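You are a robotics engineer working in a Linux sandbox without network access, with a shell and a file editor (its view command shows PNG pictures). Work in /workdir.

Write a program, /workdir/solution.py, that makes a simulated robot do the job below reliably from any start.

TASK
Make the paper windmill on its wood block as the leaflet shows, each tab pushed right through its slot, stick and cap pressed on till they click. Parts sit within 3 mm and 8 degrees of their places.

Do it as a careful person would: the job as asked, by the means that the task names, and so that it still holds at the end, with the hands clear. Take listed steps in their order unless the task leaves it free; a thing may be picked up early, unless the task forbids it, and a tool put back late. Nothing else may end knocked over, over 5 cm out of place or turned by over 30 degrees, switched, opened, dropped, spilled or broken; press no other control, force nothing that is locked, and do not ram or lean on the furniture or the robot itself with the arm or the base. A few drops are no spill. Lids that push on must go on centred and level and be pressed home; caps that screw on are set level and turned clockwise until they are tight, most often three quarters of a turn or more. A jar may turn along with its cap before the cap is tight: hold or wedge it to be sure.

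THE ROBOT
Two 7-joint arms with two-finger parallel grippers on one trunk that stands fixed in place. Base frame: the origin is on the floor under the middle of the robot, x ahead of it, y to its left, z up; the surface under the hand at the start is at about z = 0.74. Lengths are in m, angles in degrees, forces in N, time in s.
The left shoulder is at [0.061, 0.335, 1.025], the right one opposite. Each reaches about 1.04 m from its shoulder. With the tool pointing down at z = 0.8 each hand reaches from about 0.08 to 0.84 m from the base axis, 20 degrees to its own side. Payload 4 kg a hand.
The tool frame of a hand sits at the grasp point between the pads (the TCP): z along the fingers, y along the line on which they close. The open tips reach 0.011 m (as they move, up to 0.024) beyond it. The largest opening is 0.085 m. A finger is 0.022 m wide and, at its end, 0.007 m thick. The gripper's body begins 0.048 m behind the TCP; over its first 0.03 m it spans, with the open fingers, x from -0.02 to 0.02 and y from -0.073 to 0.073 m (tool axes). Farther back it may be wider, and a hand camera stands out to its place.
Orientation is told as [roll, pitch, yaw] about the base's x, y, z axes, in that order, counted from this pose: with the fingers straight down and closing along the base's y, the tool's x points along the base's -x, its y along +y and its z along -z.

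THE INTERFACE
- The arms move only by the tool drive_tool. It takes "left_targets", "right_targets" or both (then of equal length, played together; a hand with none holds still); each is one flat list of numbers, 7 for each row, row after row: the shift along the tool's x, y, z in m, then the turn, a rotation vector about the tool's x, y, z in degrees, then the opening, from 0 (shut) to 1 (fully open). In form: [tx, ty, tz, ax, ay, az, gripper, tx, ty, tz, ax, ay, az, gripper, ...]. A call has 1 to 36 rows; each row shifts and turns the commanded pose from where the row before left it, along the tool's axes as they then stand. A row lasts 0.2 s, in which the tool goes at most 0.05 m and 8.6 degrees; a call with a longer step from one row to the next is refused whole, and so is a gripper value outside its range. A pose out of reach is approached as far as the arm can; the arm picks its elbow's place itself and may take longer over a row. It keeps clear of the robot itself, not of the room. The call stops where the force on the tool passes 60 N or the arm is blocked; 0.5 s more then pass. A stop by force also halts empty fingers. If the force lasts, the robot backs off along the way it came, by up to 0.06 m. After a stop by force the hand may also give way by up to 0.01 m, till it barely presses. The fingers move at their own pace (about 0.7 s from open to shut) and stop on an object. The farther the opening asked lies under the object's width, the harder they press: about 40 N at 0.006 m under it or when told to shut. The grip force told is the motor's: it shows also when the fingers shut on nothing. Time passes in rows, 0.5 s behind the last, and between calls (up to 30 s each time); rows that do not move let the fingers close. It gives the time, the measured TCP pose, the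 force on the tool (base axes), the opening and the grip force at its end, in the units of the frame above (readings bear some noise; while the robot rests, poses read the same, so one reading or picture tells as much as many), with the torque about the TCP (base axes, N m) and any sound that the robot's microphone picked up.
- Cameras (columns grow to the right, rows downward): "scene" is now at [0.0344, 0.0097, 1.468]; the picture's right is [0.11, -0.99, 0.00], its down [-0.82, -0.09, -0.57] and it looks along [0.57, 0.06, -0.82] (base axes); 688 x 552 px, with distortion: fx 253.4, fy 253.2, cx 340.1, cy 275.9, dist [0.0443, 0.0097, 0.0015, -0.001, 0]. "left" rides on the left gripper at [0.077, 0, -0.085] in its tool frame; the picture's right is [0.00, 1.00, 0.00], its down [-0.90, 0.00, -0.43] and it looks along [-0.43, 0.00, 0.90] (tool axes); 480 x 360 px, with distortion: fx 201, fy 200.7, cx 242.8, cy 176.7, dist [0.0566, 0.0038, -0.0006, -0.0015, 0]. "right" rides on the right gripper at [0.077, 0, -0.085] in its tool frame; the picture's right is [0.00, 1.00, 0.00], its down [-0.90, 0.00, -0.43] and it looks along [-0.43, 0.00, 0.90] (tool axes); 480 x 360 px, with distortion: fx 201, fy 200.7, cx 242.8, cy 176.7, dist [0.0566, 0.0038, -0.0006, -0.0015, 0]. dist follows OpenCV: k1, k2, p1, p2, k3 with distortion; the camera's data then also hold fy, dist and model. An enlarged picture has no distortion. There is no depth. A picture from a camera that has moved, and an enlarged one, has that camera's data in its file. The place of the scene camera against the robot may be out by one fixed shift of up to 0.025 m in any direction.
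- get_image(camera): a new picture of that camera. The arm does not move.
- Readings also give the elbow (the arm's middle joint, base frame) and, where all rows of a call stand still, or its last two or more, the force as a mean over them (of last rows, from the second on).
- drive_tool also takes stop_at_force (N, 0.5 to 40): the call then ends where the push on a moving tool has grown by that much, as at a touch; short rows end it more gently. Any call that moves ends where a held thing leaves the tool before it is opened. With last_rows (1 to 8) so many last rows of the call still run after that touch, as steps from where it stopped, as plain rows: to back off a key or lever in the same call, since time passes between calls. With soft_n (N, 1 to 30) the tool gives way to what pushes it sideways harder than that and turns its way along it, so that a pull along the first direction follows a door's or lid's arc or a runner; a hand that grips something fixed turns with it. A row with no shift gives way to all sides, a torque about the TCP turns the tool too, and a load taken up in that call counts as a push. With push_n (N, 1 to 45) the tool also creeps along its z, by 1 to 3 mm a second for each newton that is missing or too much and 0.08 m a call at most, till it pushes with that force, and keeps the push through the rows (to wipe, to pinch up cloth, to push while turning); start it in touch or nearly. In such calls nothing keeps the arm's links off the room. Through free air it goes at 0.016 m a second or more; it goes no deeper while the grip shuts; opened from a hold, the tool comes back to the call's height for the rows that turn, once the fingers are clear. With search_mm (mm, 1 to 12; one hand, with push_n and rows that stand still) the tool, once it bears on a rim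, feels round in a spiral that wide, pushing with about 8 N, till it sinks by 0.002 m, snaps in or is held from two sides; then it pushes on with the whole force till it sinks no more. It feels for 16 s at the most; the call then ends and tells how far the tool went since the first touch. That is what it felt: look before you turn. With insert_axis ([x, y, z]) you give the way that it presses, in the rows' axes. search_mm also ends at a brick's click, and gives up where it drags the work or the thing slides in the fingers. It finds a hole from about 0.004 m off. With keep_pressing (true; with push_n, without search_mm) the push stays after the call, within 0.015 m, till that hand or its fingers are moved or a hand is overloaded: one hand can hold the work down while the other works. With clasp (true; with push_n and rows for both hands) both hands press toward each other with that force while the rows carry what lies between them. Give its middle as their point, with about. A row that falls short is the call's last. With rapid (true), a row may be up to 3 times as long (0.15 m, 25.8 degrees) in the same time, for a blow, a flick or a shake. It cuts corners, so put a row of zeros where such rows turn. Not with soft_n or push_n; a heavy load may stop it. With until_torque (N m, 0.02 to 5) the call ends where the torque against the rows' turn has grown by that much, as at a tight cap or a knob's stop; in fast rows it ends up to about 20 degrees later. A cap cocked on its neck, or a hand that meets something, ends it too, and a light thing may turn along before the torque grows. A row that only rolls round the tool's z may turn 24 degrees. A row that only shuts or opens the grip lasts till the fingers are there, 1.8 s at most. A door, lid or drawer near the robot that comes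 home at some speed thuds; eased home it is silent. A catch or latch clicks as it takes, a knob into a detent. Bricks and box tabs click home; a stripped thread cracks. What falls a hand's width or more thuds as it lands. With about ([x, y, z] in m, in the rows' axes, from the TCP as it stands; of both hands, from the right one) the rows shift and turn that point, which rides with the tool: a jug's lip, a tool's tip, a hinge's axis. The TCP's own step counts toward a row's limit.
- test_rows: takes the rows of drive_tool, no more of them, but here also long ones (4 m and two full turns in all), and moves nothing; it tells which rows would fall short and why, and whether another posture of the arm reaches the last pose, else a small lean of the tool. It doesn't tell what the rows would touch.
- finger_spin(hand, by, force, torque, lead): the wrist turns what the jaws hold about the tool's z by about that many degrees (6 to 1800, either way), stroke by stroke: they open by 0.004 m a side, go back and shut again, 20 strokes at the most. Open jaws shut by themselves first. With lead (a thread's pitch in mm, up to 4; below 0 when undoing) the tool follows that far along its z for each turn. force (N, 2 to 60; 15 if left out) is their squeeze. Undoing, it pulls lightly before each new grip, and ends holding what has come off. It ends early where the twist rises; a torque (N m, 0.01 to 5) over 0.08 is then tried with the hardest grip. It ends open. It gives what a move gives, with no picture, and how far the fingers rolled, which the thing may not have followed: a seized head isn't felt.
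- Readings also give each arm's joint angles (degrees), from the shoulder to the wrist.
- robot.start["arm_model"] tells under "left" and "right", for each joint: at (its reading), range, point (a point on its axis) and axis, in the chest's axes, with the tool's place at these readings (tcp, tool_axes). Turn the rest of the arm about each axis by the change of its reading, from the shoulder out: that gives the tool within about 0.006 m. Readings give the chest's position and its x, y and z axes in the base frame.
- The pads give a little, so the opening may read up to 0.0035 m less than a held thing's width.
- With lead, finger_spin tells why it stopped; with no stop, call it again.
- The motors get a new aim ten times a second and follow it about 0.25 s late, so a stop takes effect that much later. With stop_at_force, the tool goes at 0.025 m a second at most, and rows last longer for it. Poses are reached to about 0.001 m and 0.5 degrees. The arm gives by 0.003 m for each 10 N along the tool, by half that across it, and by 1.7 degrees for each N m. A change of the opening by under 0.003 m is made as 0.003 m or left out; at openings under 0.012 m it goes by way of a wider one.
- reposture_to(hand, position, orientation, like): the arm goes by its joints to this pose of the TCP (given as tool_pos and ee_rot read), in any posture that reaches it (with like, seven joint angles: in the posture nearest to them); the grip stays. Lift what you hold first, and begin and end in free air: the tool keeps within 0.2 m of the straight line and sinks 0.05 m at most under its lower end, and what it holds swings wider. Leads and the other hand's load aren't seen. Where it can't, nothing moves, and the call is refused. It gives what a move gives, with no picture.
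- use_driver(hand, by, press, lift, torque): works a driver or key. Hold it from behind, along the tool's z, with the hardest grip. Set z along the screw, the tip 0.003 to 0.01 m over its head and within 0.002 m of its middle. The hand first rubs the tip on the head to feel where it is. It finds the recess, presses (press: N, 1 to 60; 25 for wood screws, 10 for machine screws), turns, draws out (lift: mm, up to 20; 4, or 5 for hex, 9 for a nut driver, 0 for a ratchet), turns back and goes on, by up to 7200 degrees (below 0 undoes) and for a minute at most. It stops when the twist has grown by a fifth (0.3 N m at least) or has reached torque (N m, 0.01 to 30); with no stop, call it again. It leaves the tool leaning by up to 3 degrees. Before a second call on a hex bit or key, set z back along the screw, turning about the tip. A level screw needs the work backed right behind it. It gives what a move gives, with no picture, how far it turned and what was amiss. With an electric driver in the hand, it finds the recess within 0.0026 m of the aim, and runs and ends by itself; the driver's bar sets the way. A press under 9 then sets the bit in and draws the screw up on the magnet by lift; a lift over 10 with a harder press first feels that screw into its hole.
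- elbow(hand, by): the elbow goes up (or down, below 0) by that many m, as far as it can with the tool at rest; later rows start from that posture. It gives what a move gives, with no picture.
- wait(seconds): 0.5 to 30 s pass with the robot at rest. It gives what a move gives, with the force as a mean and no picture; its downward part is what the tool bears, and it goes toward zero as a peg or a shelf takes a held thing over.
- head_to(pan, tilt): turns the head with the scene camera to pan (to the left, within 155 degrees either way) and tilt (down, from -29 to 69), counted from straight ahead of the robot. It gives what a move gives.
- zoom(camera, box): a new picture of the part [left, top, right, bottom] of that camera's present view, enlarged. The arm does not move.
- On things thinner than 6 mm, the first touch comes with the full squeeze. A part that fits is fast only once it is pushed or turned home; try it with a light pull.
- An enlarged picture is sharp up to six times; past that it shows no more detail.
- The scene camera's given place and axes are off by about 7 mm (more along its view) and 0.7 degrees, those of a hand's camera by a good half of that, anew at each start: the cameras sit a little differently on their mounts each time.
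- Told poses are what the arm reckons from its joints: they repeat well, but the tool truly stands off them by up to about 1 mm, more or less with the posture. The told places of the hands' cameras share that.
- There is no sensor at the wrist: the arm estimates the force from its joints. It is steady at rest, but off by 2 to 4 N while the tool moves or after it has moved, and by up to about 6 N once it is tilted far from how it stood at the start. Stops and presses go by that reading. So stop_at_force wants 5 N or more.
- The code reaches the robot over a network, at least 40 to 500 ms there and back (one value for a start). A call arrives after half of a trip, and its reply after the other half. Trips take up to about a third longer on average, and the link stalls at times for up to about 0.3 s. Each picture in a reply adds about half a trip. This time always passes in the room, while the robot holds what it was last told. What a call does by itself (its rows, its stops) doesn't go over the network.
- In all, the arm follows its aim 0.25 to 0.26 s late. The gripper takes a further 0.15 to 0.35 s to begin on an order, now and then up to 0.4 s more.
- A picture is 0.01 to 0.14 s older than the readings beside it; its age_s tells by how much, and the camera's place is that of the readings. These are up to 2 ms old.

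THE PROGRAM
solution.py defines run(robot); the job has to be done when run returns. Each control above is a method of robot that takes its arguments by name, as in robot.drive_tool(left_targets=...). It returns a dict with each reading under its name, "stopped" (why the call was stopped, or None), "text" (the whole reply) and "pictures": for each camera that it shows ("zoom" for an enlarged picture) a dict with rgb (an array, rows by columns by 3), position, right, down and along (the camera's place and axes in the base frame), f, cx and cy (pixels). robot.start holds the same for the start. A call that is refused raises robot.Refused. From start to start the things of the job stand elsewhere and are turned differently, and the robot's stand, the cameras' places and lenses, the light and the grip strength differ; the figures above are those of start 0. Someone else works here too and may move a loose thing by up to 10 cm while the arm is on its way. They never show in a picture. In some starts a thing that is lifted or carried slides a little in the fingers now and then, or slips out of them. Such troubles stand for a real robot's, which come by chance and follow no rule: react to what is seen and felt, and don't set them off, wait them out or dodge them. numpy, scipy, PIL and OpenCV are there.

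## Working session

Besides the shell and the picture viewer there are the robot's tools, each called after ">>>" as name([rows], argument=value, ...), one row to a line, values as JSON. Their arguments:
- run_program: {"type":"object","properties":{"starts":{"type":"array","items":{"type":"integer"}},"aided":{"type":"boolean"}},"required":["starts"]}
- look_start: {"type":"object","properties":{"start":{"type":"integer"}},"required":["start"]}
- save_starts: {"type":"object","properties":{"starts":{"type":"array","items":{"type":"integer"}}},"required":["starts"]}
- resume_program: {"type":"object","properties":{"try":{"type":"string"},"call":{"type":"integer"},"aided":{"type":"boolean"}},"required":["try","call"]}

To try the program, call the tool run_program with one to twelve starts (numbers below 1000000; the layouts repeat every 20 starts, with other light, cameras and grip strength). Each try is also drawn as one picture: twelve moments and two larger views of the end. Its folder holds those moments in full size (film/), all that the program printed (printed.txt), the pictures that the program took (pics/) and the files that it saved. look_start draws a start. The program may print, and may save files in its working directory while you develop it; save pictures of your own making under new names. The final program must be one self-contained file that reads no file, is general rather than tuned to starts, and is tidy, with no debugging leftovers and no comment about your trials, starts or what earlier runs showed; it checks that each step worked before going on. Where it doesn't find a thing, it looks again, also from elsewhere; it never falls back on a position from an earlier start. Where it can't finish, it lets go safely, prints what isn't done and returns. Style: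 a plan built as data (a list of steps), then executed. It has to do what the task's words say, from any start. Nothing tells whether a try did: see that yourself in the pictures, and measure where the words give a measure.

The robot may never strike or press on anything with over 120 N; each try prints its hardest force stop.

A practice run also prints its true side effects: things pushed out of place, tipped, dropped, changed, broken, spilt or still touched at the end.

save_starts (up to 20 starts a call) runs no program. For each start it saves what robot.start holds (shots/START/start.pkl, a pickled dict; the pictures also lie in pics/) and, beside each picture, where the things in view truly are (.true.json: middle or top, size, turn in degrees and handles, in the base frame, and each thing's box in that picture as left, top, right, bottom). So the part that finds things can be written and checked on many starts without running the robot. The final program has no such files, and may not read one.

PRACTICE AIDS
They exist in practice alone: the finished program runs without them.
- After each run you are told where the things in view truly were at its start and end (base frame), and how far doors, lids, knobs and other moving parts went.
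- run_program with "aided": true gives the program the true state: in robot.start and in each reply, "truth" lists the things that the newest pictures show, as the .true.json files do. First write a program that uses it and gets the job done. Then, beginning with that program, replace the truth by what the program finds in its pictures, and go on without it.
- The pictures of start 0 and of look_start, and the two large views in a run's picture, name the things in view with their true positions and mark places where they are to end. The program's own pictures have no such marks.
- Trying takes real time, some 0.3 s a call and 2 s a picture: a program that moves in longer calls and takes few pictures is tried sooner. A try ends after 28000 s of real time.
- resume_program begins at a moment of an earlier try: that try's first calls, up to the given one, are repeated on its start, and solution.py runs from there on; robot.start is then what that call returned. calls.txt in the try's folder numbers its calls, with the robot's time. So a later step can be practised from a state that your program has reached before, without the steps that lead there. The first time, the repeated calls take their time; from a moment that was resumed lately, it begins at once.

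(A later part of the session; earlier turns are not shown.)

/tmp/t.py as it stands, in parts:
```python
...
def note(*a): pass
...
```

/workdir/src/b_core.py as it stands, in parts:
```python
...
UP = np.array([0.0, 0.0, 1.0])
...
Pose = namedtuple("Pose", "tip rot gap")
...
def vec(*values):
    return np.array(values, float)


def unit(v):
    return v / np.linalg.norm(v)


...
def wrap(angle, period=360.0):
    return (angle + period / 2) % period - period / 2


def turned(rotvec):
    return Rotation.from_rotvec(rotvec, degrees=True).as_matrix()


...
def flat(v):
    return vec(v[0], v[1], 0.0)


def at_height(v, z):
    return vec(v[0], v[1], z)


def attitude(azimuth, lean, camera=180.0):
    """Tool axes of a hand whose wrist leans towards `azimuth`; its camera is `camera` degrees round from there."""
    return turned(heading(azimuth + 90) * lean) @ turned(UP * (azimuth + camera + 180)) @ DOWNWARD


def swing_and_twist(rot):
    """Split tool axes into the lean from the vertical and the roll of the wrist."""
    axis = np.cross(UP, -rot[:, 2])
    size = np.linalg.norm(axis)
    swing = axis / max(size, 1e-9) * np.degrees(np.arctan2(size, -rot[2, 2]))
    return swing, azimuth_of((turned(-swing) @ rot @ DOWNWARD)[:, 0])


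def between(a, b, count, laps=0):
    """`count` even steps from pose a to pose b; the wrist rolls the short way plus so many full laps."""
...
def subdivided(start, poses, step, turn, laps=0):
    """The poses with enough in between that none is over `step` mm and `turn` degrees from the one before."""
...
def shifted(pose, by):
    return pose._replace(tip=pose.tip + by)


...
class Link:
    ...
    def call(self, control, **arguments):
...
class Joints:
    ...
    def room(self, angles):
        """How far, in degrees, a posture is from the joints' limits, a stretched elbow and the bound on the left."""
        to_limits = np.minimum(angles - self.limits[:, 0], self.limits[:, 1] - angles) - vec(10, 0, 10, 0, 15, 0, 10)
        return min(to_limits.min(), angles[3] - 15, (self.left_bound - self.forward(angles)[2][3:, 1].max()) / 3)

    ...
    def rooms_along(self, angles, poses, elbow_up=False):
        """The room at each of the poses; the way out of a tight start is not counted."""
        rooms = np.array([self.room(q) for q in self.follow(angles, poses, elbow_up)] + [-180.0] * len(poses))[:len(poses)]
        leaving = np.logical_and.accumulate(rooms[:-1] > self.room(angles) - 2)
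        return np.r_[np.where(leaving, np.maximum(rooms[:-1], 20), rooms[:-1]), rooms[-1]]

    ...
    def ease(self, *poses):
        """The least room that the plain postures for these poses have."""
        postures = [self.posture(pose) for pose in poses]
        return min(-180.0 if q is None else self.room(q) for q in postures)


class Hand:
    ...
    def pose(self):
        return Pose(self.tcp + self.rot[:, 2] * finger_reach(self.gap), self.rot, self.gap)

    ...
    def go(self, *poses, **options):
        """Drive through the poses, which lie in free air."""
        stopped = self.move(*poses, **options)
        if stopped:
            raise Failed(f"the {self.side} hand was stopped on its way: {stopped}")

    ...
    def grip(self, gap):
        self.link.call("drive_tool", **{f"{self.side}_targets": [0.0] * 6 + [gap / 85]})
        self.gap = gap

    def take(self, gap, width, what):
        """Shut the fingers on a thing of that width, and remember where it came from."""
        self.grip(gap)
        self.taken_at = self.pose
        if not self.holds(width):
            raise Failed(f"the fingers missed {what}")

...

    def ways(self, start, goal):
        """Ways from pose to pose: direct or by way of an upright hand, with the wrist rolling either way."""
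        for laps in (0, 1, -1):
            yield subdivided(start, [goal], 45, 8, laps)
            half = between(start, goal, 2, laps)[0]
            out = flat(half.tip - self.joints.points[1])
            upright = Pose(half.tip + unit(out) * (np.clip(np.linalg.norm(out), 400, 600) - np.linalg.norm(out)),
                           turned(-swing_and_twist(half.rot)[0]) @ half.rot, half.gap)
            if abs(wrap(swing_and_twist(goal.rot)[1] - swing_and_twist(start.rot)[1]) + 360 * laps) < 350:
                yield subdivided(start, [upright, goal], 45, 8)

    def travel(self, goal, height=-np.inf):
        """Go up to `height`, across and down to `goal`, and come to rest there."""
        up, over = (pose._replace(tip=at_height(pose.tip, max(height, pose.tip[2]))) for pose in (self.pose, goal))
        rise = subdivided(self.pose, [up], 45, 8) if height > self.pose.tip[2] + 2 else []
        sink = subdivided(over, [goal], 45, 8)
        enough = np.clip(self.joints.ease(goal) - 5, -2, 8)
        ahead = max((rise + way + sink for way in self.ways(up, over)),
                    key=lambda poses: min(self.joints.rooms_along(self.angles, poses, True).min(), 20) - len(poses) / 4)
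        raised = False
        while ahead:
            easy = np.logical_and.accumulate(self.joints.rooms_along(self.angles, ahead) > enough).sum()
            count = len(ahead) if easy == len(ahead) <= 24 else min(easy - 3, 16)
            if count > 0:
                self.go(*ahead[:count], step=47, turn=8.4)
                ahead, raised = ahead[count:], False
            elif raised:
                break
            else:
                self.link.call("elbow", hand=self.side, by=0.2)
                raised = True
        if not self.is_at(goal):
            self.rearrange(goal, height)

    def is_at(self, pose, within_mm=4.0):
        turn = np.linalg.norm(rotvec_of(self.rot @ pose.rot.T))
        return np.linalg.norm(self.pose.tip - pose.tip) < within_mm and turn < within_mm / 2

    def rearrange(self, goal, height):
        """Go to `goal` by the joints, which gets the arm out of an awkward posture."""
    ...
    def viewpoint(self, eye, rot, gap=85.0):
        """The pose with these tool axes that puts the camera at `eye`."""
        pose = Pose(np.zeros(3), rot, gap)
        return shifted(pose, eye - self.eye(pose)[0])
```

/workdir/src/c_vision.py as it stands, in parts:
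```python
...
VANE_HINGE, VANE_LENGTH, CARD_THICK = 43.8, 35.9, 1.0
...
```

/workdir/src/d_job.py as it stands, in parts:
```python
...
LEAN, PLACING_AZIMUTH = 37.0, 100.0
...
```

```bash
cd /workdir; cat src/d_job.py
```

```text
# ---------------------------------------------------------------- the work place

PARKED = Pose(vec(400, -450, 1050), attitude(0, 0, 90), 85.0)
TABLE_HEIGHT = 740.0
# With this lean, a hand's camera looks straight down on what is between the fingertips.
LEAN, PLACING_AZIMUTH = 37.0, 100.0
# A part is taken with one of these leans and put down with the other, which gives it a quarter turn.
TURNING_LEANS, TURNING_BACK = (55.0, -35.0), 5.0


def insist(found, what):
    if found is None:
        raise Failed(f"{what} was not found")
    return found


class Job:
    """The two hands and what has been found out about the work so far."""

    def __init__(self, robot):
        self.link = Link(robot)
        self.left, self.right = Hand(self.link, "left"), Hand(self.link, "right")
        self.board = self.card = self.handle = self.stick = self.pin = None
        self.loose, self.folded = [], 0

    @property
    def clear_height(self):
        return self.board.origin[2] + 105

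    def floor_under(self, point):
        """The height of the table or of the fixture under a point."""
        tops = [middle[2] + half[2] for middle, half, azimuth in FIXTURES
                if (np.abs(relative(level_frame(vec(*middle), azimuth), relative(self.board, point))) < np.add(half, 3))[:2].all()]
        return self.board.origin[2] + max([TABLE_TOP, *tops])

    def obstacles(self, floor, apart_from):
        """What stands above the level `floor`, as boxes; a loose part at `apart_from` is left out."""
        boxes = [Box(level_frame(within(self.board, *middle), facing(self.board) + azimuth), half) for middle, half, azimuth in FIXTURES]
        boxes.append(Box(level_frame(self.card.origin - UP * 30, facing(self.card) + 45), (101, 101, 31 + 40 * bool(self.folded))))
        boxes += [Box(level_frame(part.middle, turn), (9, 3.8, 9)) for part in self.loose for turn in (0, 45, 90, 135)
                  if np.linalg.norm(flat(part.middle - apart_from)) > 12]
        return [box for box in boxes if box.frame.origin[2] + box.half[2] > floor + 0.5]

    def look_down(self, hand, point, rot, radius, distance=175.0, aside=0.0):
        """An enlarged picture of a point from straight above it, or from a little aside."""
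        goal = hand.viewpoint(point + UP * distance + aside, rot, 60.0)
        near = np.linalg.norm(flat(goal.tip - hand.pose.tip)) < 100 and np.linalg.norm(rotvec_of(rot @ hand.rot.T)) < 10
        hand.travel(goal, -np.inf if near else self.clear_height)
        return hand.look(point, radius)

    def surveys(self):
        """Wide pictures of the place of the loose parts first, then of the rest of the table."""
        for x, y, azimuth in ((0, 200, 90), (30, 230, 130), (0, -20, 90), (0, -240, 90), (-60, 200, 60)):
            eye = within(self.board, x, y, 350)
            self.left.travel(self.left.viewpoint(eye, attitude(azimuth, 14)), self.clear_height)
            view = self.left.snap()
            under = at_height(eye, self.board.origin[2] + BOARD_TOP + 7)
            self.loose = [Part(kind, middle, None, 0.0) for kind in (BEAD, CAP) for middle, _, _ in blobs(view, kind, under, 280, 1.0)
                          if self.pin is None or np.linalg.norm(flat(view.towards(middle, self.pin[2] + 15) - self.pin)) > 25]
            yield view


def calibrate(hand, card, attitudes, height):
    """Look at the card from several sides, to learn where it is and how the camera sits on the hand."""
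    views, guesses = [], []
    for rot in attitudes:
        pose = hand.viewpoint(card.origin, rot)
        _, down, along = hand.eye(pose)[1].T
        hand.travel(shifted(pose, -220 * unit(along - 0.15 * down)), height)
        view = hand.look(card.origin, 85)
        found = find_hub(view, card.origin, 45)
        if found is not None:
            card = turned_nearest(found, facing(card))
            views.append(view)
            guesses.append(card)
    if len(views) < len(attitudes) - 1:
        raise Failed(f"the {hand.side} camera did not see the card")
    card, hand.mount = fit_card(views, guesses, calibrate=True)
    return card


def sight_card(job):
    """Roughly where the card lies, from the head or else from the left hand."""
    near = vec(500, 60, TABLE_HEIGHT - TABLE_TOP)
    for box in ([190, 190, 490, 380], [100, 130, 400, 370], [290, 130, 590, 370]):
        card = find_hub(View(job.link.call("zoom", camera="scene", box=box)["pictures"]["zoom"]), near, 250)
        if card is not None:
            return card
    for y in (0, 150, -150):
        card = find_hub(job.look_down(job.left, near + vec(0, y, 0), attitude(110, 20), 200, 300), near + vec(0, y, 0), 200)
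        if card is not None:
            return card
    raise Failed("the card was not found")


def find_work(job):
    job.right.travel(PARKED)
    card = turned_nearest(sight_card(job), -45)
    job.left.joints.left_bound = card.origin[1] + 440
    job.card = calibrate(job.left, card, [attitude(90, 30, 0), attitude(0, 0, 90), attitude(0, 0, 0), attitude(0, 0, -90), attitude(80, 35)], -np.inf)
    job.board = level_frame(job.card.origin, facing(job.card) + 45)


# ---------------------------------------------------------------- the stick

def see_handle(job, lean):
    handle = job.handle or level_frame(within(job.board, 0, -308, BLOCK_TOP), facing(job.board) - 90)
    for distance, radius in ((175, 45), (260, 90), (175, 45)):
        view = job.look_down(job.left, within(handle, 32, 0), attitude(facing(handle) + 180, lean), radius, distance)
        found = find_handle(view, handle)
        if found is not None and distance < 200 and np.linalg.norm(found.origin - handle.origin) < 10:
            return found
        handle = found or handle
    raise Failed("the handle was not found")


def stick_on(handle):
    return Frame(within(handle, HANDLE_PEGS[0] - STICK_HOLES[0], 0, STICK_THICK), handle.axes)


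def stick_grip(stick, lean, depth):
    """The hand across the stick between its holes, its lowest corner `depth` under the stick's top."""
    rot = attitude(facing(stick) + 180, lean)
    return Pose(within(stick, 30, 0, -depth) + 11 * rot[:, 0], rot, 12.0)


def see_stick(job):
    for view in job.surveys():
        stick = find_stick(view, within(job.board, 0, 165, -12), 130)
        if stick is not None:
            return stick
    raise Failed("the stick was not found")


def set_stick(job):
    """Take the stick and set its holes over the handle's pegs."""
    hand = job.left
    stick = see_stick(job)
    rough = stick_on(level_frame(within(job.board, 0, -308, BLOCK_TOP), facing(job.board) - 90))
    lean = max((15, 20, 25, 30, 35), key=lambda a: min(hand.joints.ease(stick_grip(stick, a, 0), stick_grip(rough, a, 0)), 25) - a / 4)
    job.handle = job.handle or see_handle(job, lean)
    view = job.look_down(hand, within(stick, 38, 0), attitude(facing(stick) + 180, lean), 40, 165)
    stick = insist(find_holes(view, stick, 12), "the stick")
    note("stick", stick.origin, facing(stick), "lean", lean)
    grip = stick_grip(stick, lean, STICK_THICK + 2)
    hand.settle(shifted(opened(grip, 30), UP * 10))
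    hand.bear_down(opened(grip, 30), 3)
    hand.take(grip.gap, 2 * STICK_HALF[1], "the stick")
    held, goal = hand.pose, stick_on(job.handle)
    hand.rise(20, 5)
    for miss in ((0, 0), (0.5, 0), (-0.5, 0)):
        hand.travel(shifted(carrying(held, stick, goal), goal.axes @ vec(0, 36, 22)), goal.origin[2] + 22)
        guess = carried(stick, held, hand.pose)
        stick, held = insist(find_holes(hand.look(within(guess, 38, 0), 35), guess, 8), "the stick in the hand"), hand.pose
        note("in hand", relative(guess, stick.origin), facing(stick) - facing(guess))
        stick = stick._replace(origin=at_height(stick.origin, guess.origin[2]))
        seat = shifted(carrying(held, stick, goal), goal.axes @ vec(*miss, 0))
        hand.settle(shifted(seat, UP * 8))
        left = hand.bear_down(seat)
        note("stick down", hand.pose.tip - seat.tip, hand.reading("wrist_force"), job.link.clicks)
        if left < 3.9:
            hand.rise(0.5)
            hand.release(28)
            hand.rise(12)
            return
        hand.rise(15, 5)
    raise Failed("the stick did not go over the pegs")


def press_stick(job):
    stick = stick_on(job.handle)
    press_home(job, within(stick, 38, 0), job.left.rot, "the stick")


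def locate_pin(job):
    stick = stick_on(job.handle)
    for azimuth in (PLACING_AZIMUTH, PLACING_AZIMUTH + 30):
        job.pin = find_pin(job.look_down(job.left, within(stick, STICK_PIN, 0), attitude(azimuth, LEAN), 30), stick)
        if job.pin is not None:
            note("pin", job.pin, relative(stick, job.pin))
            return
    raise Failed("the pin was not found")


def press_home(job, top, rot, what):
    """Press straight down with the shut fingers until it clicks; `top` is where the pressed spot ends up."""
    hand, before = job.left, job.link.clicks
    home = Pose(top + 11 * rot[:, 0], rot, 0.0)
    hand.grip(0)
    hand.settle(shifted(home, UP * 8))
    for depth in (5, 7, 8.5, 10):
        hand.move(*[shifted(home, -UP * depth)] * 3, step=2.5)
        note("press", depth, hand.pose.tip - home.tip, hand.reading("wrist_force"), job.link.clicks)
        if job.link.clicks > before:
            break
    hand.go(shifted(home, UP * 8), shifted(home, UP * 30))
    if job.link.clicks == before:
        raise Failed(f"{what} did not click")


# ---------------------------------------------------------------- the beads and the cap

def part_grip(job, part, azimuth, lean, back=0.0, lift=0.0):
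    """The hand on a part, its lowest corner `back` from the part's middle towards the wrist."""
    rot, side = attitude(azimuth, lean), np.sign(lean)
    corner = at_height(part.middle, job.floor_under(part.middle) + part.kind.bare + lift) + side * back * heading(azimuth)
    return Pose(corner + side * 11 * rot[:, 0], rot, part.kind.width - 6)


def best_grip(job, part, stances, backs=(0, 3, 6)):
    """Among these (azimuth, lean), the grip with most room for hand and arm: (merit, pose, azimuth, lean)."""
    boxes, rated = job.obstacles(job.floor_under(part.middle), part.middle), []
    for azimuth, lean in stances:
        grips = {(back, lift): part_grip(job, part, azimuth, lean, back, lift) for back in backs for lift in (0, 2.5)}
        room, grip = max(((min(clearance(opened(grip, part.kind.width + 10), boxes), 4) - (back - backs[0]) / 6 - lift / 3, grip)
                          for (back, lift), grip in grips.items()), key=lambda rating: rating[0])
        ease = job.left.joints.ease(grip, shifted(grip, UP * 60))
        rated.append((min(room, ease / 4) + min(ease, 30) / 30 - abs(wrap(azimuth - PLACING_AZIMUTH)) / 400, grip, azimuth, lean))
    return max(rated, key=lambda rating: rating[0])


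def upright_grip(job, part):
    return best_grip(job, part, [(azimuth, LEAN) for azimuth in range(-180, 180, 15)])


def inspect(job, part):
    """Look at a part from straight above, to learn exactly where and how it stands."""
    rot, near = upright_grip(job, part)[1].rot, part.middle
    for radius in (28, 60, 28):
        near = at_height(near, job.floor_under(near) + 8)
        view = job.look_down(job.left, near, rot, radius)
        found = blobs(view, part.kind, near, radius, 0.25)
        if found and radius < 30 and np.linalg.norm(found[0][0] - near) < 8:
            seen = insist(describe(view, part.kind, found[0][0]), f"the {part.kind.name}")
            height = part.kind.width if seen.stance == "lying" else part.kind.height
            return seen._replace(middle=at_height(seen.middle, job.floor_under(seen.middle) + height / 2))
        near = found[0][0] if found else near
    raise Failed(f"the {part.kind.name} was not found")


def find_part(job, kind):
    """The loose part of this kind that is easiest to take."""
    for _ in job.surveys():
        found = [part for part in job.loose if part.kind is kind]
        if found:
            return inspect(job, max(found, key=lambda part: upright_grip(job, part)[0]))
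    raise Failed(f"the {kind.name} was not found")


def take(job, part, grip):
    """Shut the fingers on a part and lift it."""
    hand, ready = job.left, opened(grip, part.kind.width + 10)
    near = np.linalg.norm(flat(ready.tip - hand.pose.tip)) < 30 and np.linalg.norm(rotvec_of(ready.rot @ hand.rot.T)) < 5
    hand.travel(shifted(ready, UP * 20), -np.inf if near else job.clear_height)
    if hand.feel(ready, step=4):
        raise Failed(f"something is in the way beside the {part.kind.name}")
    hand.settle(ready)
    hand.take(grip.gap, part.kind.width, f"the {part.kind.name}")
    note("take", hand.pose.tip - grip.tip, hand.width)
    hand.rise(30)
    return hand.taken_at


def turning_place(job, part):
    """A free spot on the board, and an azimuth, at which the hand can lean far either way."""
    rated = []
    for x, y in product((-90, 0, 90), (-160, 215, 265)):
        spot = part._replace(middle=within(job.board, x, y, BOARD_TOP + 8))
        boxes = job.obstacles(spot.middle[2] - 8, part.middle)
        for azimuth in range(0, 360, 30):
            grips = [opened(part_grip(job, spot, azimuth, lean, TURNING_BACK), 45) for lean in TURNING_LEANS]
            if min(clearance(grip, boxes) for grip in grips) > 8 and clearance(Pose(spot.middle, DOWNWARD, 20.0), boxes) > 8:
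                rated.append((min(job.left.joints.ease(*grips), 25) - np.linalg.norm(spot.middle - part.middle) / 100, spot, azimuth))
    if not rated:
        raise Failed(f"there is no room to turn the {part.kind.name} over")
    return max(rated, key=lambda rating: rating[0])[1:]


def stand_up(job, part):
    """Turn a part over, a quarter turn at a time, until it stands upright."""
    hand, known = job.left, None
    for _ in range(6):
        if part.stance == "upright":
            return part
        azimuths = range(0, 360, 15) if part.stance != "lying" else (part.azimuth, part.azimuth + 180)
        stances = [(a, lean) for a in azimuths for lean in TURNING_LEANS
                   if known is None or part.stance != "lying" or heading(a) @ known * lean > 0]
        merit, grip, _, lean = best_grip(job, part, stances, (TURNING_BACK,))
        end_lean = sum(TURNING_LEANS) - lean
        if merit < 1:
            merit, grip, _, lean = best_grip(job, part, [(a, lean) for a in azimuths for lean in (10, 25)])
            end_lean = lean
        spot, azimuth = turning_place(job, part)
        note("turn", merit, lean, end_lean, spot.middle, azimuth)
        held = take(job, part, grip)
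        rot = attitude(azimuth, end_lean)
        down = Pose(spot.middle + rot @ held.rot.T @ (held.tip - part.middle), rot, held.gap)
        drop = max(part.kind.height, part.kind.width) / 2
        low = min(outline(down)[:, 2].min(), spot.middle[2] - drop)
        down = shifted(down, UP * (job.floor_under(spot.middle) - low))
        hand.travel(shifted(down, UP * 6), job.clear_height)
        hand.feel(shifted(down, -UP * 3), 8)
        hand.rise(1)
        hand.release(part.kind.width + 10)
        hand.rise(30)
        turn = rot @ held.rot.T
        known = turn @ (-UP if part.stance == "upside down" else known) if part.stance == "upside down" or known is not None else None
        part = inspect(job, spot)
    raise Failed(f"the {part.kind.name} could not be stood upright")


def see_held(job, part, held):
    """Where the middle of the part in the hand now is."""
    hand = job.left
    guess = carried(level_frame(part.middle, 0), held, hand.pose).origin
    top = guess + UP * (part.kind.height / 2 - 1)
    found = blobs(hand.look(top, 22), part.kind, top, 16, 0.15)
    if not found or not hand.holds(part.kind.width):
        raise Failed(f"the {part.kind.name} has slipped out of the fingers")
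    note("held", found[0][0] - top, found[0][1].sum() * 0.15 ** 2)
    return at_height(found[0][0], guess[2])


def thread_part(job, kind, rest):
    """Put a part on the pin; its foot ends `rest` above the stick."""
    hand = job.left
    part = stand_up(job, find_part(job, kind))
    held = take(job, part, upright_grip(job, part)[1])
    seat = job.pin + UP * (rest + kind.height / 2)
    entry = PIN_LENGTH - rest
    rot = attitude(PLACING_AZIMUTH, LEAN)
    goal = Pose(seat + rot @ held.rot.T @ (held.tip - part.middle), rot, held.gap)
    hand.travel(shifted(goal, UP * (entry + 8)), job.clear_height)
    goal = shifted(hand.pose, seat - see_held(job, part, held))
    hand.settle(shifted(goal, UP * (entry + 2)))
    left = hand.bear_down(shifted(goal, UP * (entry - 5)))
    note("entered", left, hand.pose.tip - goal.tip - UP * entry, hand.reading("wrist_force"))
    if left > 3:
        raise Failed(f"the {kind.name} did not go on the pin")
    touched = hand.feel(shifted(hand.pose, UP * (goal.tip[2] + 0.5 - hand.pose.tip[2])), 12, 3)
    note("down", touched, hand.pose.tip - goal.tip, hand.reading("wrist_force"), job.link.clicks)
    hand.release(kind.width + 5)
    hand.rise(45)
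```

```bash
cd /workdir; cat src/e_card.py src/z_plan.py dev/dbg.py dev/t1.py dev/mk.sh dev/lib.py dev/show.py dev/e7.py dev/e8.py
```

```text
# ---------------------------------------------------------------- the card onto the pin

# The card is pinched at this point of its rim, on the strip that does not fold.
PINCH_AT, PINCH_DEPTH, PINCH_TILT = (113.6, -25.9), 16.0, 10.0


def under_rim(card, azimuth, tilt, depth, lift):
    """The open hand lying nearly level, its lower finger `depth` under the card's rim and raising it by `lift`."""
    rot = attitude(azimuth, 90 - tilt, 90)
    upward = rot[:, 1] * np.sign(rot[2, 1])
    rim = within(card, *PINCH_AT, lift - CARD_THICK) - heading(azimuth) * lift ** 2 / 330
    return Pose(rim + rot[:, 2] * depth + upward * 10, rot, 20.0)


def see_card(job, hand, view, guess, level=True):
    """The card's frame from one picture."""
    found = insist(find_hub(view, guess.origin, 25), "the card")
    guess = Frame(found.origin, turned(UP * wrap(facing(found) - facing(guess), 90)) @ guess.axes)
    return fit_card([view], [guess], level=level)[0]


def take_card(job):
    """Slip a finger under the card's rim, raise the rim until the hand lies in the card's plane, and pinch it."""
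    hand = job.right
    card = job.card = see_card(job, job.left, job.look_down(job.left, job.card.origin, attitude(PLACING_AZIMUTH, 25), 85, 240), job.card)
    note("card", card.origin - job.board.origin, facing(card))
    card = card._replace(origin=at_height(card.origin, job.board.origin[2]))
    job.left.travel(job.left.viewpoint(job.pin + UP * 290, attitude(PLACING_AZIMUTH, LEAN), 60.0), job.clear_height)
    azimuth = facing(card) - 33
    entry = under_rim(card, azimuth, 33, PINCH_DEPTH + 3, -1.5)
    hand.travel(shifted(entry, 36 * heading(azimuth) + UP * 15), job.clear_height + 20)
    hand.settle(shifted(entry, 36 * heading(azimuth)))
    hand.go(entry, step=8)
    hand.go(*(under_rim(card, azimuth, 33 + s * (PINCH_TILT - 33), PINCH_DEPTH + 3 - 3 * s, 25 * s) for s in (0.25, 0.5, 0.75, 1, 1)), step=3, turn=3)
    hand.grip(0)
    note("pinch", hand.width, hand.reading("wrist_force"))
    axes = turned(heading(azimuth + 90) * -PINCH_TILT) @ card.axes
    return Frame(hand.pose.tip - hand.rot[:, 2] * (PINCH_DEPTH + 1) - axes @ vec(*PINCH_AT, -CARD_THICK / 2), axes)


def thread_card(job):
    hand, top = job.right, job.pin + UP * PIN_LENGTH
    card, held = take_card(job), hand.pose
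    goal = carrying(held, card, Frame(top + UP * 12, turned(UP * wrap(facing(job.board) - 55 - facing(card))) @ card.axes))
    hand.rise(30, 6)
    hand.travel(goal, top[2] + 65)
    for height in (5, 2):
        guess = carried(card, held, hand.pose)
        card, held = see_card(job, job.left, job.left.look(guess.origin, 85), guess, level=False), hand.pose
        note("card in hand", card.origin - guess.origin, rotvec_of(card.axes @ guess.axes.T), card.origin - top)
        hand.settle(shifted(held, top + UP * height - card.origin))
    over = shifted(held, top - card.origin)
    hand.go(shifted(over, -UP * 3), step=1)
    hand.go(shifted(over, -UP * 7), shifted(over, -UP * 7), step=1)
    guess = carried(card, held, hand.pose)
    card, held = see_card(job, job.left, job.left.look(guess.origin, 85), guess, level=False), hand.pose
    note("card on pin", card.origin - guess.origin, rotvec_of(card.axes @ guess.axes.T), card.origin - top, hand.reading("wrist_force"))
    job.left.look(top, 12)
    if card.origin[2] > top[2] - 3.5:
        raise Failed("the card did not go on the pin")
    hand.go(shifted(hand.pose, -UP * 5), step=1.5)
    hand.release(14)
    hand.go(shifted(hand.pose, -flat(hand.rot[:, 2]) * 45), step=5)
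    hand.rise(70)
    guess = level_frame(job.pin + UP * (BEAD.height + CARD_THICK), facing(card))
    job.card = see_card(job, job.left, job.left.look(guess.origin, 85), guess, level=False)
    note("card left", job.card.origin - guess.origin, rotvec_of(job.card.axes @ guess.axes.T))
    job.card = level_frame(guess.origin, facing(job.card))


# ---------------------------------------------------------------- folding

def stand_back(job):
    """The left hand waits where it is out of the right hand's way."""
    job.left.travel(shifted(clamp_pose(job, STATION), heading(STATION + 180) * 110 + UP * 90), job.clear_height)


def measure_card(job):
    stand_back(job)
    attitudes = [attitude(-85, 40, 180), attitude(-110, 25, 135), attitude(-100, 10, 45), attitude(-70, 30, 90)]
    job.hub = calibrate(job.right, job.card, attitudes, -np.inf)
    note("hub", job.hub.origin - job.card.origin, facing(job.hub) - facing(job.card), job.right.mount)


STATION = -70.0


def clamp_pose(job, azimuth):
    rot = attitude(azimuth + 180, 43, 0)
    return Pose(job.card.origin - 11 * rot[:, 0] - heading(azimuth), rot, 8.0)


def fold_vane(job, number):
    pass


# ---------------------------------------------------------------- the plan

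Step = namedtuple("Step", "what action arguments")
TRIES = 4

PLAN = [
    Step("find the card and the board", find_work, ()),
    Step("set the stick on the handle's pegs", set_stick, ()),
    Step("press the stick on", press_stick, ()),
    Step("find the pin", locate_pin, ()),
    Step("put the first bead on the pin", thread_part, (BEAD, 0.0)),
    Step("put the card on the pin", thread_card, ()),
    Step("measure the card on the pin", measure_card, ()),
    *(Step(f"fold vane {number + 1} and push its tab through its slot", fold_vane, (number,)) for number in range(4)),
    Step("put the second bead on the pin", thread_part, (BEAD, 13.0)),
    Step("put the cap on the pin", thread_part, (CAP, 25.0)),
]


def let_go(job):
    """Put back what a hand still holds, and lift both hands off the work."""
    for hand in (job.left, job.right):
        try:
            if hand.taken_at is not None and hand.width > hand.gap + 2:
                hand.travel(shifted(hand.taken_at, UP * 8), job.clear_height)
                hand.bear_down(shifted(hand.taken_at, UP * 1), 2)
            if hand.taken_at is not None:
                hand.release(hand.gap + 16)
            if job.board is not None and hand.pose.tip[2] < job.clear_height - 5:
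                hand.rise(job.clear_height - hand.pose.tip[2], 20)
        except Failed as trouble:
            print(f"While letting go: {trouble}.")


def perform(job, step):
    for _ in range(TRIES):
        try:
            step.action(job, *step.arguments)
            return True
        except Failed as trouble:
            print(f"Trying to {step.what}: {trouble}.")
            let_go(job)
    return False


def run(robot):
    job = Job(robot)
    for index, step in enumerate(PLAN):
        if not perform(job, step):
            print("Not done: " + "; ".join(left.what for left in PLAN[index:]) + ".")
            return
    print("The windmill is finished.")

# ---- development hooks (not part of the final program)
import pickle, os, time
from PIL import Image
_count=[0]; TAG=['']
_call=Link.call
def _logged(self, control, **a):
    r=_call(self, control, **a); _count[0]+=1
    for k,p in (r.get('pictures') or {}).items():
        side=a.get('camera','scene')
        tool=Rotation.from_euler("xyz", self.readings[side+'_ee_rot'], degrees=True).as_matrix() @ DOWNWARD if side!='scene' else np.eye(3)
        os.makedirs('v',exist_ok=True)
        pickle.dump(dict(pic=p,tool=tool,side=side,read={k:v for k,v in self.readings.items() if k!='pictures'}),open('v/%03d_%s.pkl'%(_count[0],TAG[0]),'wb'))
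    if control in ('drive_tool','reposture_to','elbow','wait'):
        R=self.readings
        with open('log.txt','a') as f:
            for h in ('left','right'):
                if h+'_targets' in a or a.get('hand')==h: print(_count[0],TAG[0],R['t'],h[0],len(a.get(h+'_targets',[]))//7,np.round(1000*np.array(R[h+'_tool_pos']),1),R[h+'_ee_rot'],'w',R[h+'_grip_width'],'F',R[h+'_wrist_force'],'J',np.round(R[h+'_joint angles']).astype(int),'E',np.round(1000*np.array(R[h+'_elbow'])).astype(int),r.get('stopped') or '',*[l for l in r['text'].splitlines() if l.startswith('heard')],file=f)
    if r.get('stopped'): print('   call',_count[0],r['stopped'][:90])
    return r
Link.call=_logged
def truth(link,name,all=False):
    o=[t for t in link.readings.get('truth',[]) if t['name']==name]
    return o if all else (o[0] if o else None)
def state(h):
    r=h.link.readings
    print('  ',h.side,'t',r['t'],'tip',h.pose.tip.round(1),'w',round(h.width,1),'F',h.reading('wrist_force'),'J',h.reading('joint angles').round().astype(int))
np.set_printoptions(linewidth=200,suppress=True,precision=2)
def note(*a): print('  #%d'%_count[0],*[round(float(x),2) if isinstance(x,(float,np.floating)) else x for x in a])
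_settle=Hand.settle
def _s(self,goal):
    n=_count[0]; _settle(self,goal)
    if not self.is_at(goal,1.3): note('settle',_count[0]-n,self.pose.tip-goal.tip,rotvec_of(self.rot@goal.rot.T))
Hand.settle=_s
import base64
def save_job(job,name):
    d={k:(tuple(v) if isinstance(v,Frame) else v) for k,v in job.__dict__.items() if k not in('link','left','right','loose')}
    d={k:('F',v) if isinstance(job.__dict__[k],Frame) else ('V',v) for k,v in d.items()}
    d['_h']={h.side:(h.mount,h.gap,h.joints.__dict__) for h in (job.left,job.right)}
    d['_pics']={k:{a:b for a,b in p.items() if a!='rgb'} for k,p in job.link.robot.start['pictures'].items()}
    d['_start']={k:job.link.robot.start[k] for k in ('arm_model','chest position')}; d['_n']=_count[0]; d['_read']={k:v for k,v in job.link.readings.items() if k!='pictures'}
    pickle.dump(d,open('job_%s.pkl'%name,'wb')); print('== saved',name,'after call',_count[0],'t',job.link.readings['t'])
def load_job(robot,blob):
    d=pickle.loads(base64.b64decode(blob)); robot.start.update({**d.pop('_read'),**robot.start,**d.pop('_start')}); robot.start['pictures']=d.pop('_pics'); _count[0]=d.pop('_n')
    job=Job(robot)
    for side,(m,g,j) in d.pop('_h').items(): h=getattr(job,side); h.mount,h.gap=m,g; h.joints.__dict__.update(j)
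    for k,(t,v) in d.items(): setattr(job,k,Frame(*v) if t=='F' else v)
    return job
import traceback
_perform=perform
def run(robot):
    job=load_job(robot,BLOB) if BLOB else Job(robot)
    for i in range(FIRST,min(LAST,len(PLAN)-1)+1):
        TAG[0]='s%d'%i
        try: ok=perform(job,PLAN[i])
        except Exception: print(traceback.format_exc()[-700:]); return
        if not ok: print('NOT DONE',PLAN[i].what); return
        save_job(job,'s%d'%i)
#!/bin/bash
# mk.sh TAIL [job.pkl|-] [FIRST] [LAST] -> solution.py with debug hooks
cd /workdir
cat src/*.py dev/dbg.py > solution.py
if [ -f "$2" ]; then echo "BLOB='$(base64 -w0 $2)'" >> solution.py; else echo "BLOB=None" >> solution.py; fi
echo "FIRST,LAST=${3:-0},${4:-99}" >> solution.py
cat $1 >> solution.py
python3 -m pyflakes solution.py 2>/dev/null | grep -v 'imported but' ; python3 -c "compile(open('/workdir/solution.py').read(),'s','exec')"
import glob,pickle,sys,os
from PIL import Image, ImageDraw
for _f in sorted(glob.glob('/workdir/src/*.py')): exec(compile(open(_f).read(),_f,'exec'))
np.set_printoptions(linewidth=200,suppress=True,precision=2)
def files(run,tag=''): return sorted(glob.glob(f'/workdir/runs/{run}*/v/*{tag}.pkl'))
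def load(f,mount=np.zeros(6)):
    d=pickle.load(open(f,'rb')); v=View(d['pic'],d['tool'],mount); v.read=d['read']; v.name=os.path.basename(f)[:-4]; v.side=d['side']; return v
def sheet(ims,cols,scale=1,names=None,out='/tmp/m.png'):
    ims=[Image.fromarray(np.clip(i,0,255).astype(np.uint8)).convert('RGB') for i in ims]
    ims=[i.resize((int(i.width*scale),int(i.height*scale)),Image.LANCZOS) for i in ims]
    w=max(i.width for i in ims); h=max(i.height for i in ims); M=Image.new('RGB',(w*cols,h*((len(ims)+cols-1)//cols)))
    for k,i in enumerate(ims):
        if names: ImageDraw.Draw(i).text((3,3),names[k],fill=(0,255,0))
        M.paste(i,((k%cols)*w,(k//cols)*h))
    M.save(out)
def calib(run,tag='cal',z=776):
    vs=[load(f) for f in files(run,tag)]
    gs=[turned_nearest(find_hub(v,v.towards(v.origin+v.ray((240,180)),z),40),-45) for v in vs]
    return fit_card(vs,gs,True)
def gridded(P,step=10):
    im=np.clip(P.rgb,0,255).astype(np.uint8).copy(); n=P.middle
    for k in range(-40,41):
        x=int(round(n[0]+k*step/P.grain)); y=int(round(n[1]+k*step/P.grain))
        if 0<=x<im.shape[1]: im[::3,x]=(0,255,0); cv2.putText(im,str(k*step),(x+2,22),0,0.35,(0,255,255))
        if 0<=y<im.shape[0]: im[y,::3]=(0,255,0); cv2.putText(im,str(k*step),(2,y-2),0,0.35,(0,255,255))
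    return im
exec(open('/workdir/dev/lib.py').read())
# show.py run cols scale [tag|a-b ...]
fs=[]
for t in sys.argv[4:] or ['']:
    if t[0:1].isdigit():
        a,b=(t.split('-')*2)[:2]; fs+=[f for f in files(sys.argv[1]) if int(a)<=int(os.path.basename(f)[:3])<=int(b)]
    else: fs+=files(sys.argv[1],t)
vs=[load(f) for f in fs]; sheet([v.rgb for v in vs],int(sys.argv[2]),float(sys.argv[3]),[v.name for v in vs])
def reach(w): return 0.0107-0.0433+np.sqrt(0.05715**2-(w/2-0.0052)**2)
cs=lambda t:np.array([np.cos(np.radians(t)),np.sin(np.radians(t))])
def jaws(al,be,w,tilt):
    """inner fingertip corner for a vane at al and tip at be between jaws w apart"""
    Hp=np.array([43.8,0])+35.9*cs(al); th=al+be; n=cs(-tilt); nt=cs(th-90)
    # outer face touches the apex or its corner touches the vane
    if 90-tilt>=al:
        d=(w-1.0+0.5*nt@n)/(-cs(th)@n)
    else:
        nv=cs(al-90)
        d=(0.5-w*n@nv-0.5*nt@nv)/(cs(th)@nv)
    return Hp+d*cs(th)+0.5*nt,d
def run(robot):
    b=B(robot); b.show=lambda h:None
    C=np.array([0.5755,0.115,0.776]); s=2**-.5
    U=np.array([*cs(-133.5),0]); V=np.cross(UP,U)
    def P(u,v,z): return C+(u*U+v*V+z*UP)/1000
    def R(a):
        z=-U*np.sin(np.radians(a))-UP*np.cos(np.radians(a))
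        return frame(z,-np.cross(z,V))
    def pose(u,z,w,a,v=15):
        Q=R(a); n=-U*np.cos(np.radians(a))+UP*np.sin(np.radians(a))
        return (P(u,v,z)-n*w/2000-Q[:,2]*reach(w/1000),Q,w/85)
    def log(x):
        l=b.last
        print(x,hinge(l,'fourth')[:2],hinge(l,'fourth')[3:],l['right_wrist_force'],l['right_grip_width'],l['text'].split('head pan')[1][20:],l['stopped'] or '')
    k=0
    for x in [(46,135,26,35),(50,145,18,33),(54,152,18,28),(57,156,18,25),(60,156,18,24),(63,155,18,23),(66,154,18,22),(69,153,18,20),(72,152,18,18),(76,150.5,18,16),(80,149.5,18,14),(82,149.5,18,14)]:
        A,d=jaws(*x)
        b.path('right',[pose(*A,x[2],x[3])]*2,step=0.005)
        if k>3: b.pic('right','a%x'%k,[150,100,330,235])
        k+=1
        log((x,A.round(1),round(d,1)))
    b.path('right',[pose(*(A+[-5,8]),32,14)]*3+[pose(40,80,32,14)],step=0.005)
    log('end'); b.pic('right','af',[150,60,330,195])
def reach(w): return 0.0107-0.0433+np.sqrt(0.05715**2-(w/2-0.0052)**2)
cs=lambda t:np.array([np.cos(np.radians(t)),np.sin(np.radians(t))])
def jaws(al,be,w,tilt):
    """inner fingertip corner for a vane at al and tip at be between jaws w apart"""
    Hp=np.array([43.8,0])+35.9*cs(al); th=al+be; n=cs(-tilt); nt=cs(th-90)
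    # outer face touches the apex or its corner touches the vane
    if 90-tilt>=al:
        d=(w-1.0+0.5*nt@n)/(-cs(th)@n)
    else:
        nv=cs(al-90)
        d=(0.5-w*n@nv-0.5*nt@nv)/(cs(th)@nv)
    return Hp+d*cs(th)+0.5*nt,d
def run(robot):
    b=B(robot); b.show=lambda h:None
    C=np.array([0.5755,0.115,0.776]); s=2**-.5
    U=np.array([*cs(-133.5),0]); V=np.cross(UP,U)
    def P(u,v,z): return C+(u*U+v*V+z*UP)/1000
    def R(a):
        z=-U*np.sin(np.radians(a))-UP*np.cos(np.radians(a))
        return frame(z,-np.cross(z,V))
    def pose(u,z,w,a,v=15):
        Q=R(a); n=-U*np.cos(np.radians(a))+UP*np.sin(np.radians(a))
        return (P(u,v,z)-n*w/2000-Q[:,2]*reach(w/1000),Q,w/85)
    def log(x):
        l=b.last
        print(x,hinge(l,'fourth')[:2],hinge(l,'fourth')[3:],l['right_wrist_force'],l['right_grip_width'],l['text'].split('head pan')[1][20:],l['stopped'] or '')
    b.g['right']=32/85
    def pb(u,z,w,a): return pose(*(np.array([u,z])-w*cs(-a)),w,a)
    b.path('right',[pb(70,50,32,5),pb(62,22,32,5)],step=0.01)
    for u in (55,53,52,51,50,49,48,47,46,45,55):
        b.path('right',[pb(u,22,32,5)]*3,step=0.005); log(u)
    b.pic('right','a0',[150,100,330,235])
    b.path('right',[pb(70,60,32,5),pose(42,60,32,5),pose(44,32,32,5)],step=0.01)
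    for u in (47,50,52,54,56,58,44):
        b.path('right',[pose(u,32,32,5)]*3,step=0.005); log(u)
    b.pic('right','a1',[150,100,330,235])
```

View /workdir/start0/pics/000_scene.png

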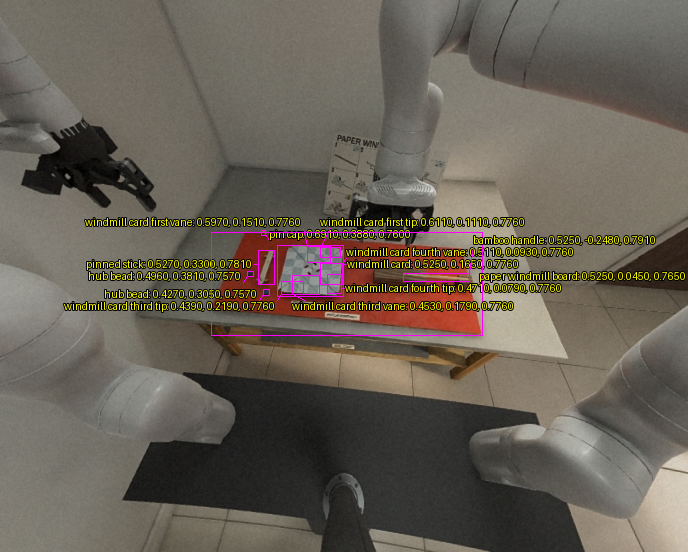

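```bash
cd /workdir; ls runs | tail -8; cat runs/022_start5/printed.txt; cat runs/022_start5/log.txt | cut -c1-230 | head -40; ls pics | head; ls /tmp/*.png | head -30
```

```text
019_start13
020_start1
020_start4
020_start5
021_start1
021_start4
021_start5
022_start5
  #64 card [-0.18  0.26 -0.  ] -45.03
   call 66 stopped in row 15 (left hand): the arm was blocked (hand on the other arm); the commanded 
Trying to put the card on the pin: the right hand was stopped on its way: stopped in row 15 (left hand): the arm was blocked (hand on the other arm); the commanded pose is now the measured one.
  #68 card [0.32 0.01 0.04] -45.03
Trying to put the card on the pin: the left hand did not get to where it was sent.
  #77 card [0.15 0.22 0.14] -45.02
Trying to put the card on the pin: reposture_to was refused: it found no way there; nothing moved.
  #84 card [0.08 0.26 0.1 ] -45.03
  #90 pinch 1.2 [1.1 1.6 0. ]
   call 93 stopped in row 4 (right hand): the force on the tool passed its limit at 60 N (the reading
Trying to put the card on the pin: the right hand was stopped on its way: stopped in row 4 (right hand): the force on the tool passed its limit at 60 N (the readings are from after the stop); the commanded pose is now the measured one.
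NOT DONE put the card on the pin
63 s5 100.2 l 9 [568.7  97.9 904.5] [-0.1, 25.2, 100.1] w 0.0604 F [-0.9, 0.1, 0.7] J [ -8  39 -32  90  -4  43  66] E [ 321  371 1352] 
65 s5 102.8 l 8 [ 571.3 -165.3  968.2] [0.1, 36.7, 99.6] w 0.0604 F [-1.0, 0.8, 1.1] J [ 18  46 -31  69  -5  42  49] E [ 348  244 1319] 
66 s5 106.5 r 16 [637.5 -75.9 902.9] [-57.8, 4.7, -168.9] w 0.02 F [-0.3, 0.6, -3.6] J [  7  58  16  68 -70  86  44] E [ 417 -292 1244] stopped in row 15 (left hand): the arm was blocked (hand on the other arm); the commanded pose
67 s5 108.5 l 6 [568.8  97.  906.3] [-1.0, 25.5, 99.5] w 0.0604 F [-1.6, 0.1, 1.1] J [-10  40 -37  91   2  42  62] E [ 324  386 1348] 
69 s5 111.0 l 8 [ 572.9 -158.6  972.3] [-0.4, 37.0, 102.1] w 0.0612 F [-12.7, 18.1, 11.6] J [ 16  45 -34  72   0  39  43] E [ 347  255 1323] 
70 s5 111.9 l 1 [ 574.6 -160.4  973.6] [-0.8, 36.4, 100.8] w 0.0612 F [-7.0, 12.6, 6.6] J [ 16  46 -34  70   0  41  44] E [ 349  252 1321] 
71 s5 113.4 l 0 [ 574.1 -160.1  973.5] [-1.1, 36.6, 100.6] w 0.0616 F [-5.3, 9.0, 4.7] J [ 22  43 -22  71 -14  41  53] E [ 327  229 1334] 
72 s5 114.4 l 2 [ 574.1 -162.8  972. ] [-0.7, 37.2, 99.7] w 0.0616 F [-6.6, 14.0, 9.5] J [ 21  44 -23  70 -15  41  55] E [ 333  231 1330] 
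73 s5 117.5 l 8 [569.6  89.9 896.1] [1.8, 25.2, 99.5] w 0.0604 F [-1.1, 0.7, 0.8] J [ -2  40 -23  88 -13  46  74] E [ 326  344 1350] 
74 s5 118.5 l 2 [568.8  90.8 948. ] [1.8, 25.2, 99.5] w 0.0604 F [-1.0, 1.1, 0.9] J [ -2  36 -23  84 -13  53  71] E [ 303  344 1368] 
75 s5 119.4 l 0 [568.8  97.7 948. ] [0.0, 25.0, 99.9] w 0.0604 F [-1.9, -0.6, 1.5] J [ -2  34 -23  87 -12  51  71] E [ 294  345 1374] 
76 s5 120.4 l 2 [568.8  97.7 906.5] [-0.1, 25.0, 99.9] w 0.0604 F [-2.2, 0.3, 1.9] J [ -2  37 -23  90 -12  45  73] E [ 313  347 1361] 
78 s5 122.9 l 8 [ 579.6 -148.8  965.5] [-0.2, 37.6, 103.6] w 0.0616 F [-9.5, 29.2, 2.1] J [ 20  43 -23  74 -15  38  53] E [ 331  240 1334] 
79 s5 123.7 l 1 [ 577.3 -155.2  969.7] [-0.5, 38.2, 102.9] w 0.0608 F [-1.0, 7.7, 2.1] J [ 20  43 -24  74 -15  38  53] E [ 330  239 1334] 
80 s5 126.5 l 7 [568.   94.3 908.9] [0.1, 24.9, 99.6] w 0.0604 F [-1.5, 0.9, 1.5] J [ -3  38 -25  89 -10  45  71] E [ 315  351 1359] 
81 s5 127.3 l 1 [568.1  93.8 948.7] [0.0, 24.7, 99.5] w 0.0604 F [-1.7, -0.2, 1.1] J [ -3  35 -25  86 -10  51  69] E [ 297  349 1372] 
82 s5 128.3 l 0 [569.2  98.1 947.8] [0.1, 24.8, 100.1] w 0.0604 F [-1.6, -1.2, 1.1] J [ -2  34 -23  86 -12  51  71] E [ 295  345 1374] 
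83 s5 129.3 l 2 [568.9  98.1 906.3] [0.1, 25.2, 100.0] w 0.0604 F [-1.5, 0.0, 1.2] J [ -3  38 -23  90 -12  45  73] E [ 313  348 1360] 
85 s5 131.8 l 8 [ 572.3 -164.1  969.7] [-0.3, 36.9, 100.2] w 0.0608 F [-3.9, 6.0, 3.5] J [ 22  44 -22  70 -15  42  54] E [ 331  227 1330] 
86 s5 133.5 r 5 [643.7 -64.7 801.3] [-56.5, -0.3, -168.4] w 0.0196 F [0.2, 0.1, -1.9] J [  8  70  16  60 -70  84  42] E [ 453 -283 1168] 
87 s5 134.5 r 2 [644.7 -67.6 784.2] [-56.8, 0.3, -168.0] w 0.0196 F [-0.3, -0.2, -0.9] J [  7  72  15  59 -70  84  44] E [ 458 -286 1154] 
88 s5 136.1 r 5 [637.1 -32.1 784.2] [-56.8, -0.3, -168.0] w 0.0196 F [0.0, -0.6, -1.5] J [ 10  71  14  61 -71  81  42] E [ 454 -267 1158] 
89 s5 139.5 r 14 [637.4 -39.  811.4] [-80.1, 0.4, -167.9] w 0.0196 F [1.7, 1.2, -0.6] J [  1  82   5  53 -78  94  47] E [ 476 -327 1085] 
90 s5 140.7 r 1 [637.4 -39.  811.3] [-80.2, -0.1, -167.9] w 0.0012 F [1.1, 1.6, 0.0] J [  1  82   5  53 -78  94  46] E [ 477 -327 1084] 
91 s5 142.3 r 5 [636.9 -37.7 841.2] [-80.1, -0.1, -167.9] w 0.0012 F [0.4, 2.3, 0.4] J [  1  78   4  55 -78  94  45] E [ 472 -327 1110] 
92 s5 145.6 r 16 [ 629.4 -152.5  891.3] [-12.0, -5.0, -174.3] w 0.0076 F [18.2, -21.3, -24.8] J [ 26  52  36  62 -40  82  14] E [ 362 -187 1281] 
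93 s5 146.8 r 11 [ 620.9 -166.5  917.6] [-20.7, -0.8, -173.4] w 0.0032 F [1.8, -1.5, -2.0] J [ 21  46  32  70 -44  78  23] E [ 346 -225 1315] stopped in row 4 (right hand): the force on the tool passed its limit at 60 N (the readi
/tmp/m.png
/tmp/m2.png
/tmp/m_scene0.png
/tmp/m_scene1.png
```

```bash
cd /workdir; python3 - <<'E'
import re
p='src/b_core.py'; s=open(p).read()
old=s[s.index("    def ways(self"):s.index("    def is_at(self")]
new='''    def ways(self, start, goal):
        """Ways from pose to pose, the wrist rolling either way: direct, and with an empty hand also by way of the upright."""
        for laps in (0, 1, -1):
            yield subdivided(start, [goal], 45, 8, laps), 0
            half = between(start, goal, 2, laps)[0]
            out = flat(half.tip - self.joints.points[1])
            upright = Pose(half.tip + unit(out) * (np.clip(np.linalg.norm(out), 400, 600) - np.linalg.norm(out)),
                           turned(-swing_and_twist(half.rot)[0]) @ half.rot, half.gap)
            roll = wrap(swing_and_twist(goal.rot)[1] - swing_and_twist(start.rot)[1]) + 360 * laps
            if abs(roll) < 350 and self.taken_at is None:
                yield subdivided(start, [upright, goal], 45, 8), 8

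    def travel(self, goal, height=-np.inf):
        """Go up to `height`, across and down to `goal`, raising the elbow where the arm runs out of room."""
        up, over = (pose._replace(tip=at_height(pose.tip, max(height, pose.tip[2]))) for pose in (self.pose, goal))
        rise = subdivided(self.pose, [up], 45, 8) if height > self.pose.tip[2] + 2 else []
        sink = subdivided(over, [goal], 45, 8)
        enough = np.clip(self.joints.ease(goal) - 5, -2, 8)
        ahead = max(((min(self.joints.rooms_along(self.angles, rise + way + sink, True).min(), 20) - len(way) / 4 - cost, rise + way + sink)
                     for way, cost in self.ways(up, over)), key=lambda rating: rating[0])[1]
        raised = False
        while ahead:
            easy = np.logical_and.accumulate(self.joints.rooms_along(self.angles, ahead) > enough).sum()
            count = len(ahead) if easy == len(ahead) <= 24 else min(easy - 3, 16)
            if count > 0:
                self.go(*ahead[:count], step=47, turn=8.4)
                ahead, raised = ahead[count:], False
            elif raised:
                break
            else:
                self.link.call("elbow", hand=self.side, by=0.2)
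                raised = True
        if not self.is_at(goal):
            self.rearrange(goal, height)

'''
s=s.replace(old,new); open(p,'w').write(s)
p='src/e_card.py'; s=open(p).read()
s=s.replace('''    job.left.travel(job.left.viewpoint(job.pin + UP * 290, attitude(PLACING_AZIMUTH, LEAN), 60.0), job.clear_height)
    azimuth''','''    job.left.travel(shifted(job.left.pose, vec(0, 100, 100)))
    azimuth''')
s=s.replace('''    hand.grip(0)
    note("pinch"''','''    hand.take(0, CARD_THICK, "the card")
    note("pinch"''')
s=s.replace('''    hand.rise(30, 6)
    hand.travel(goal, top[2] + 65)
''','''    hand.rise(30, 6)
    hand.go(*(pose._replace(tip=at_height(pose.tip, top[2] + 65)) for pose in (held, goal)), goal, step=25, turn=4)
    job.left.travel(job.left.viewpoint(job.pin + UP * 290, attitude(PLACING_AZIMUTH, LEAN), 60.0))
''')
open(p,'w').write(s)
E
dev/mk.sh dev/t1.py runs/021_start5/job_s4.pkl 5 6
```

```text
(no output)
```

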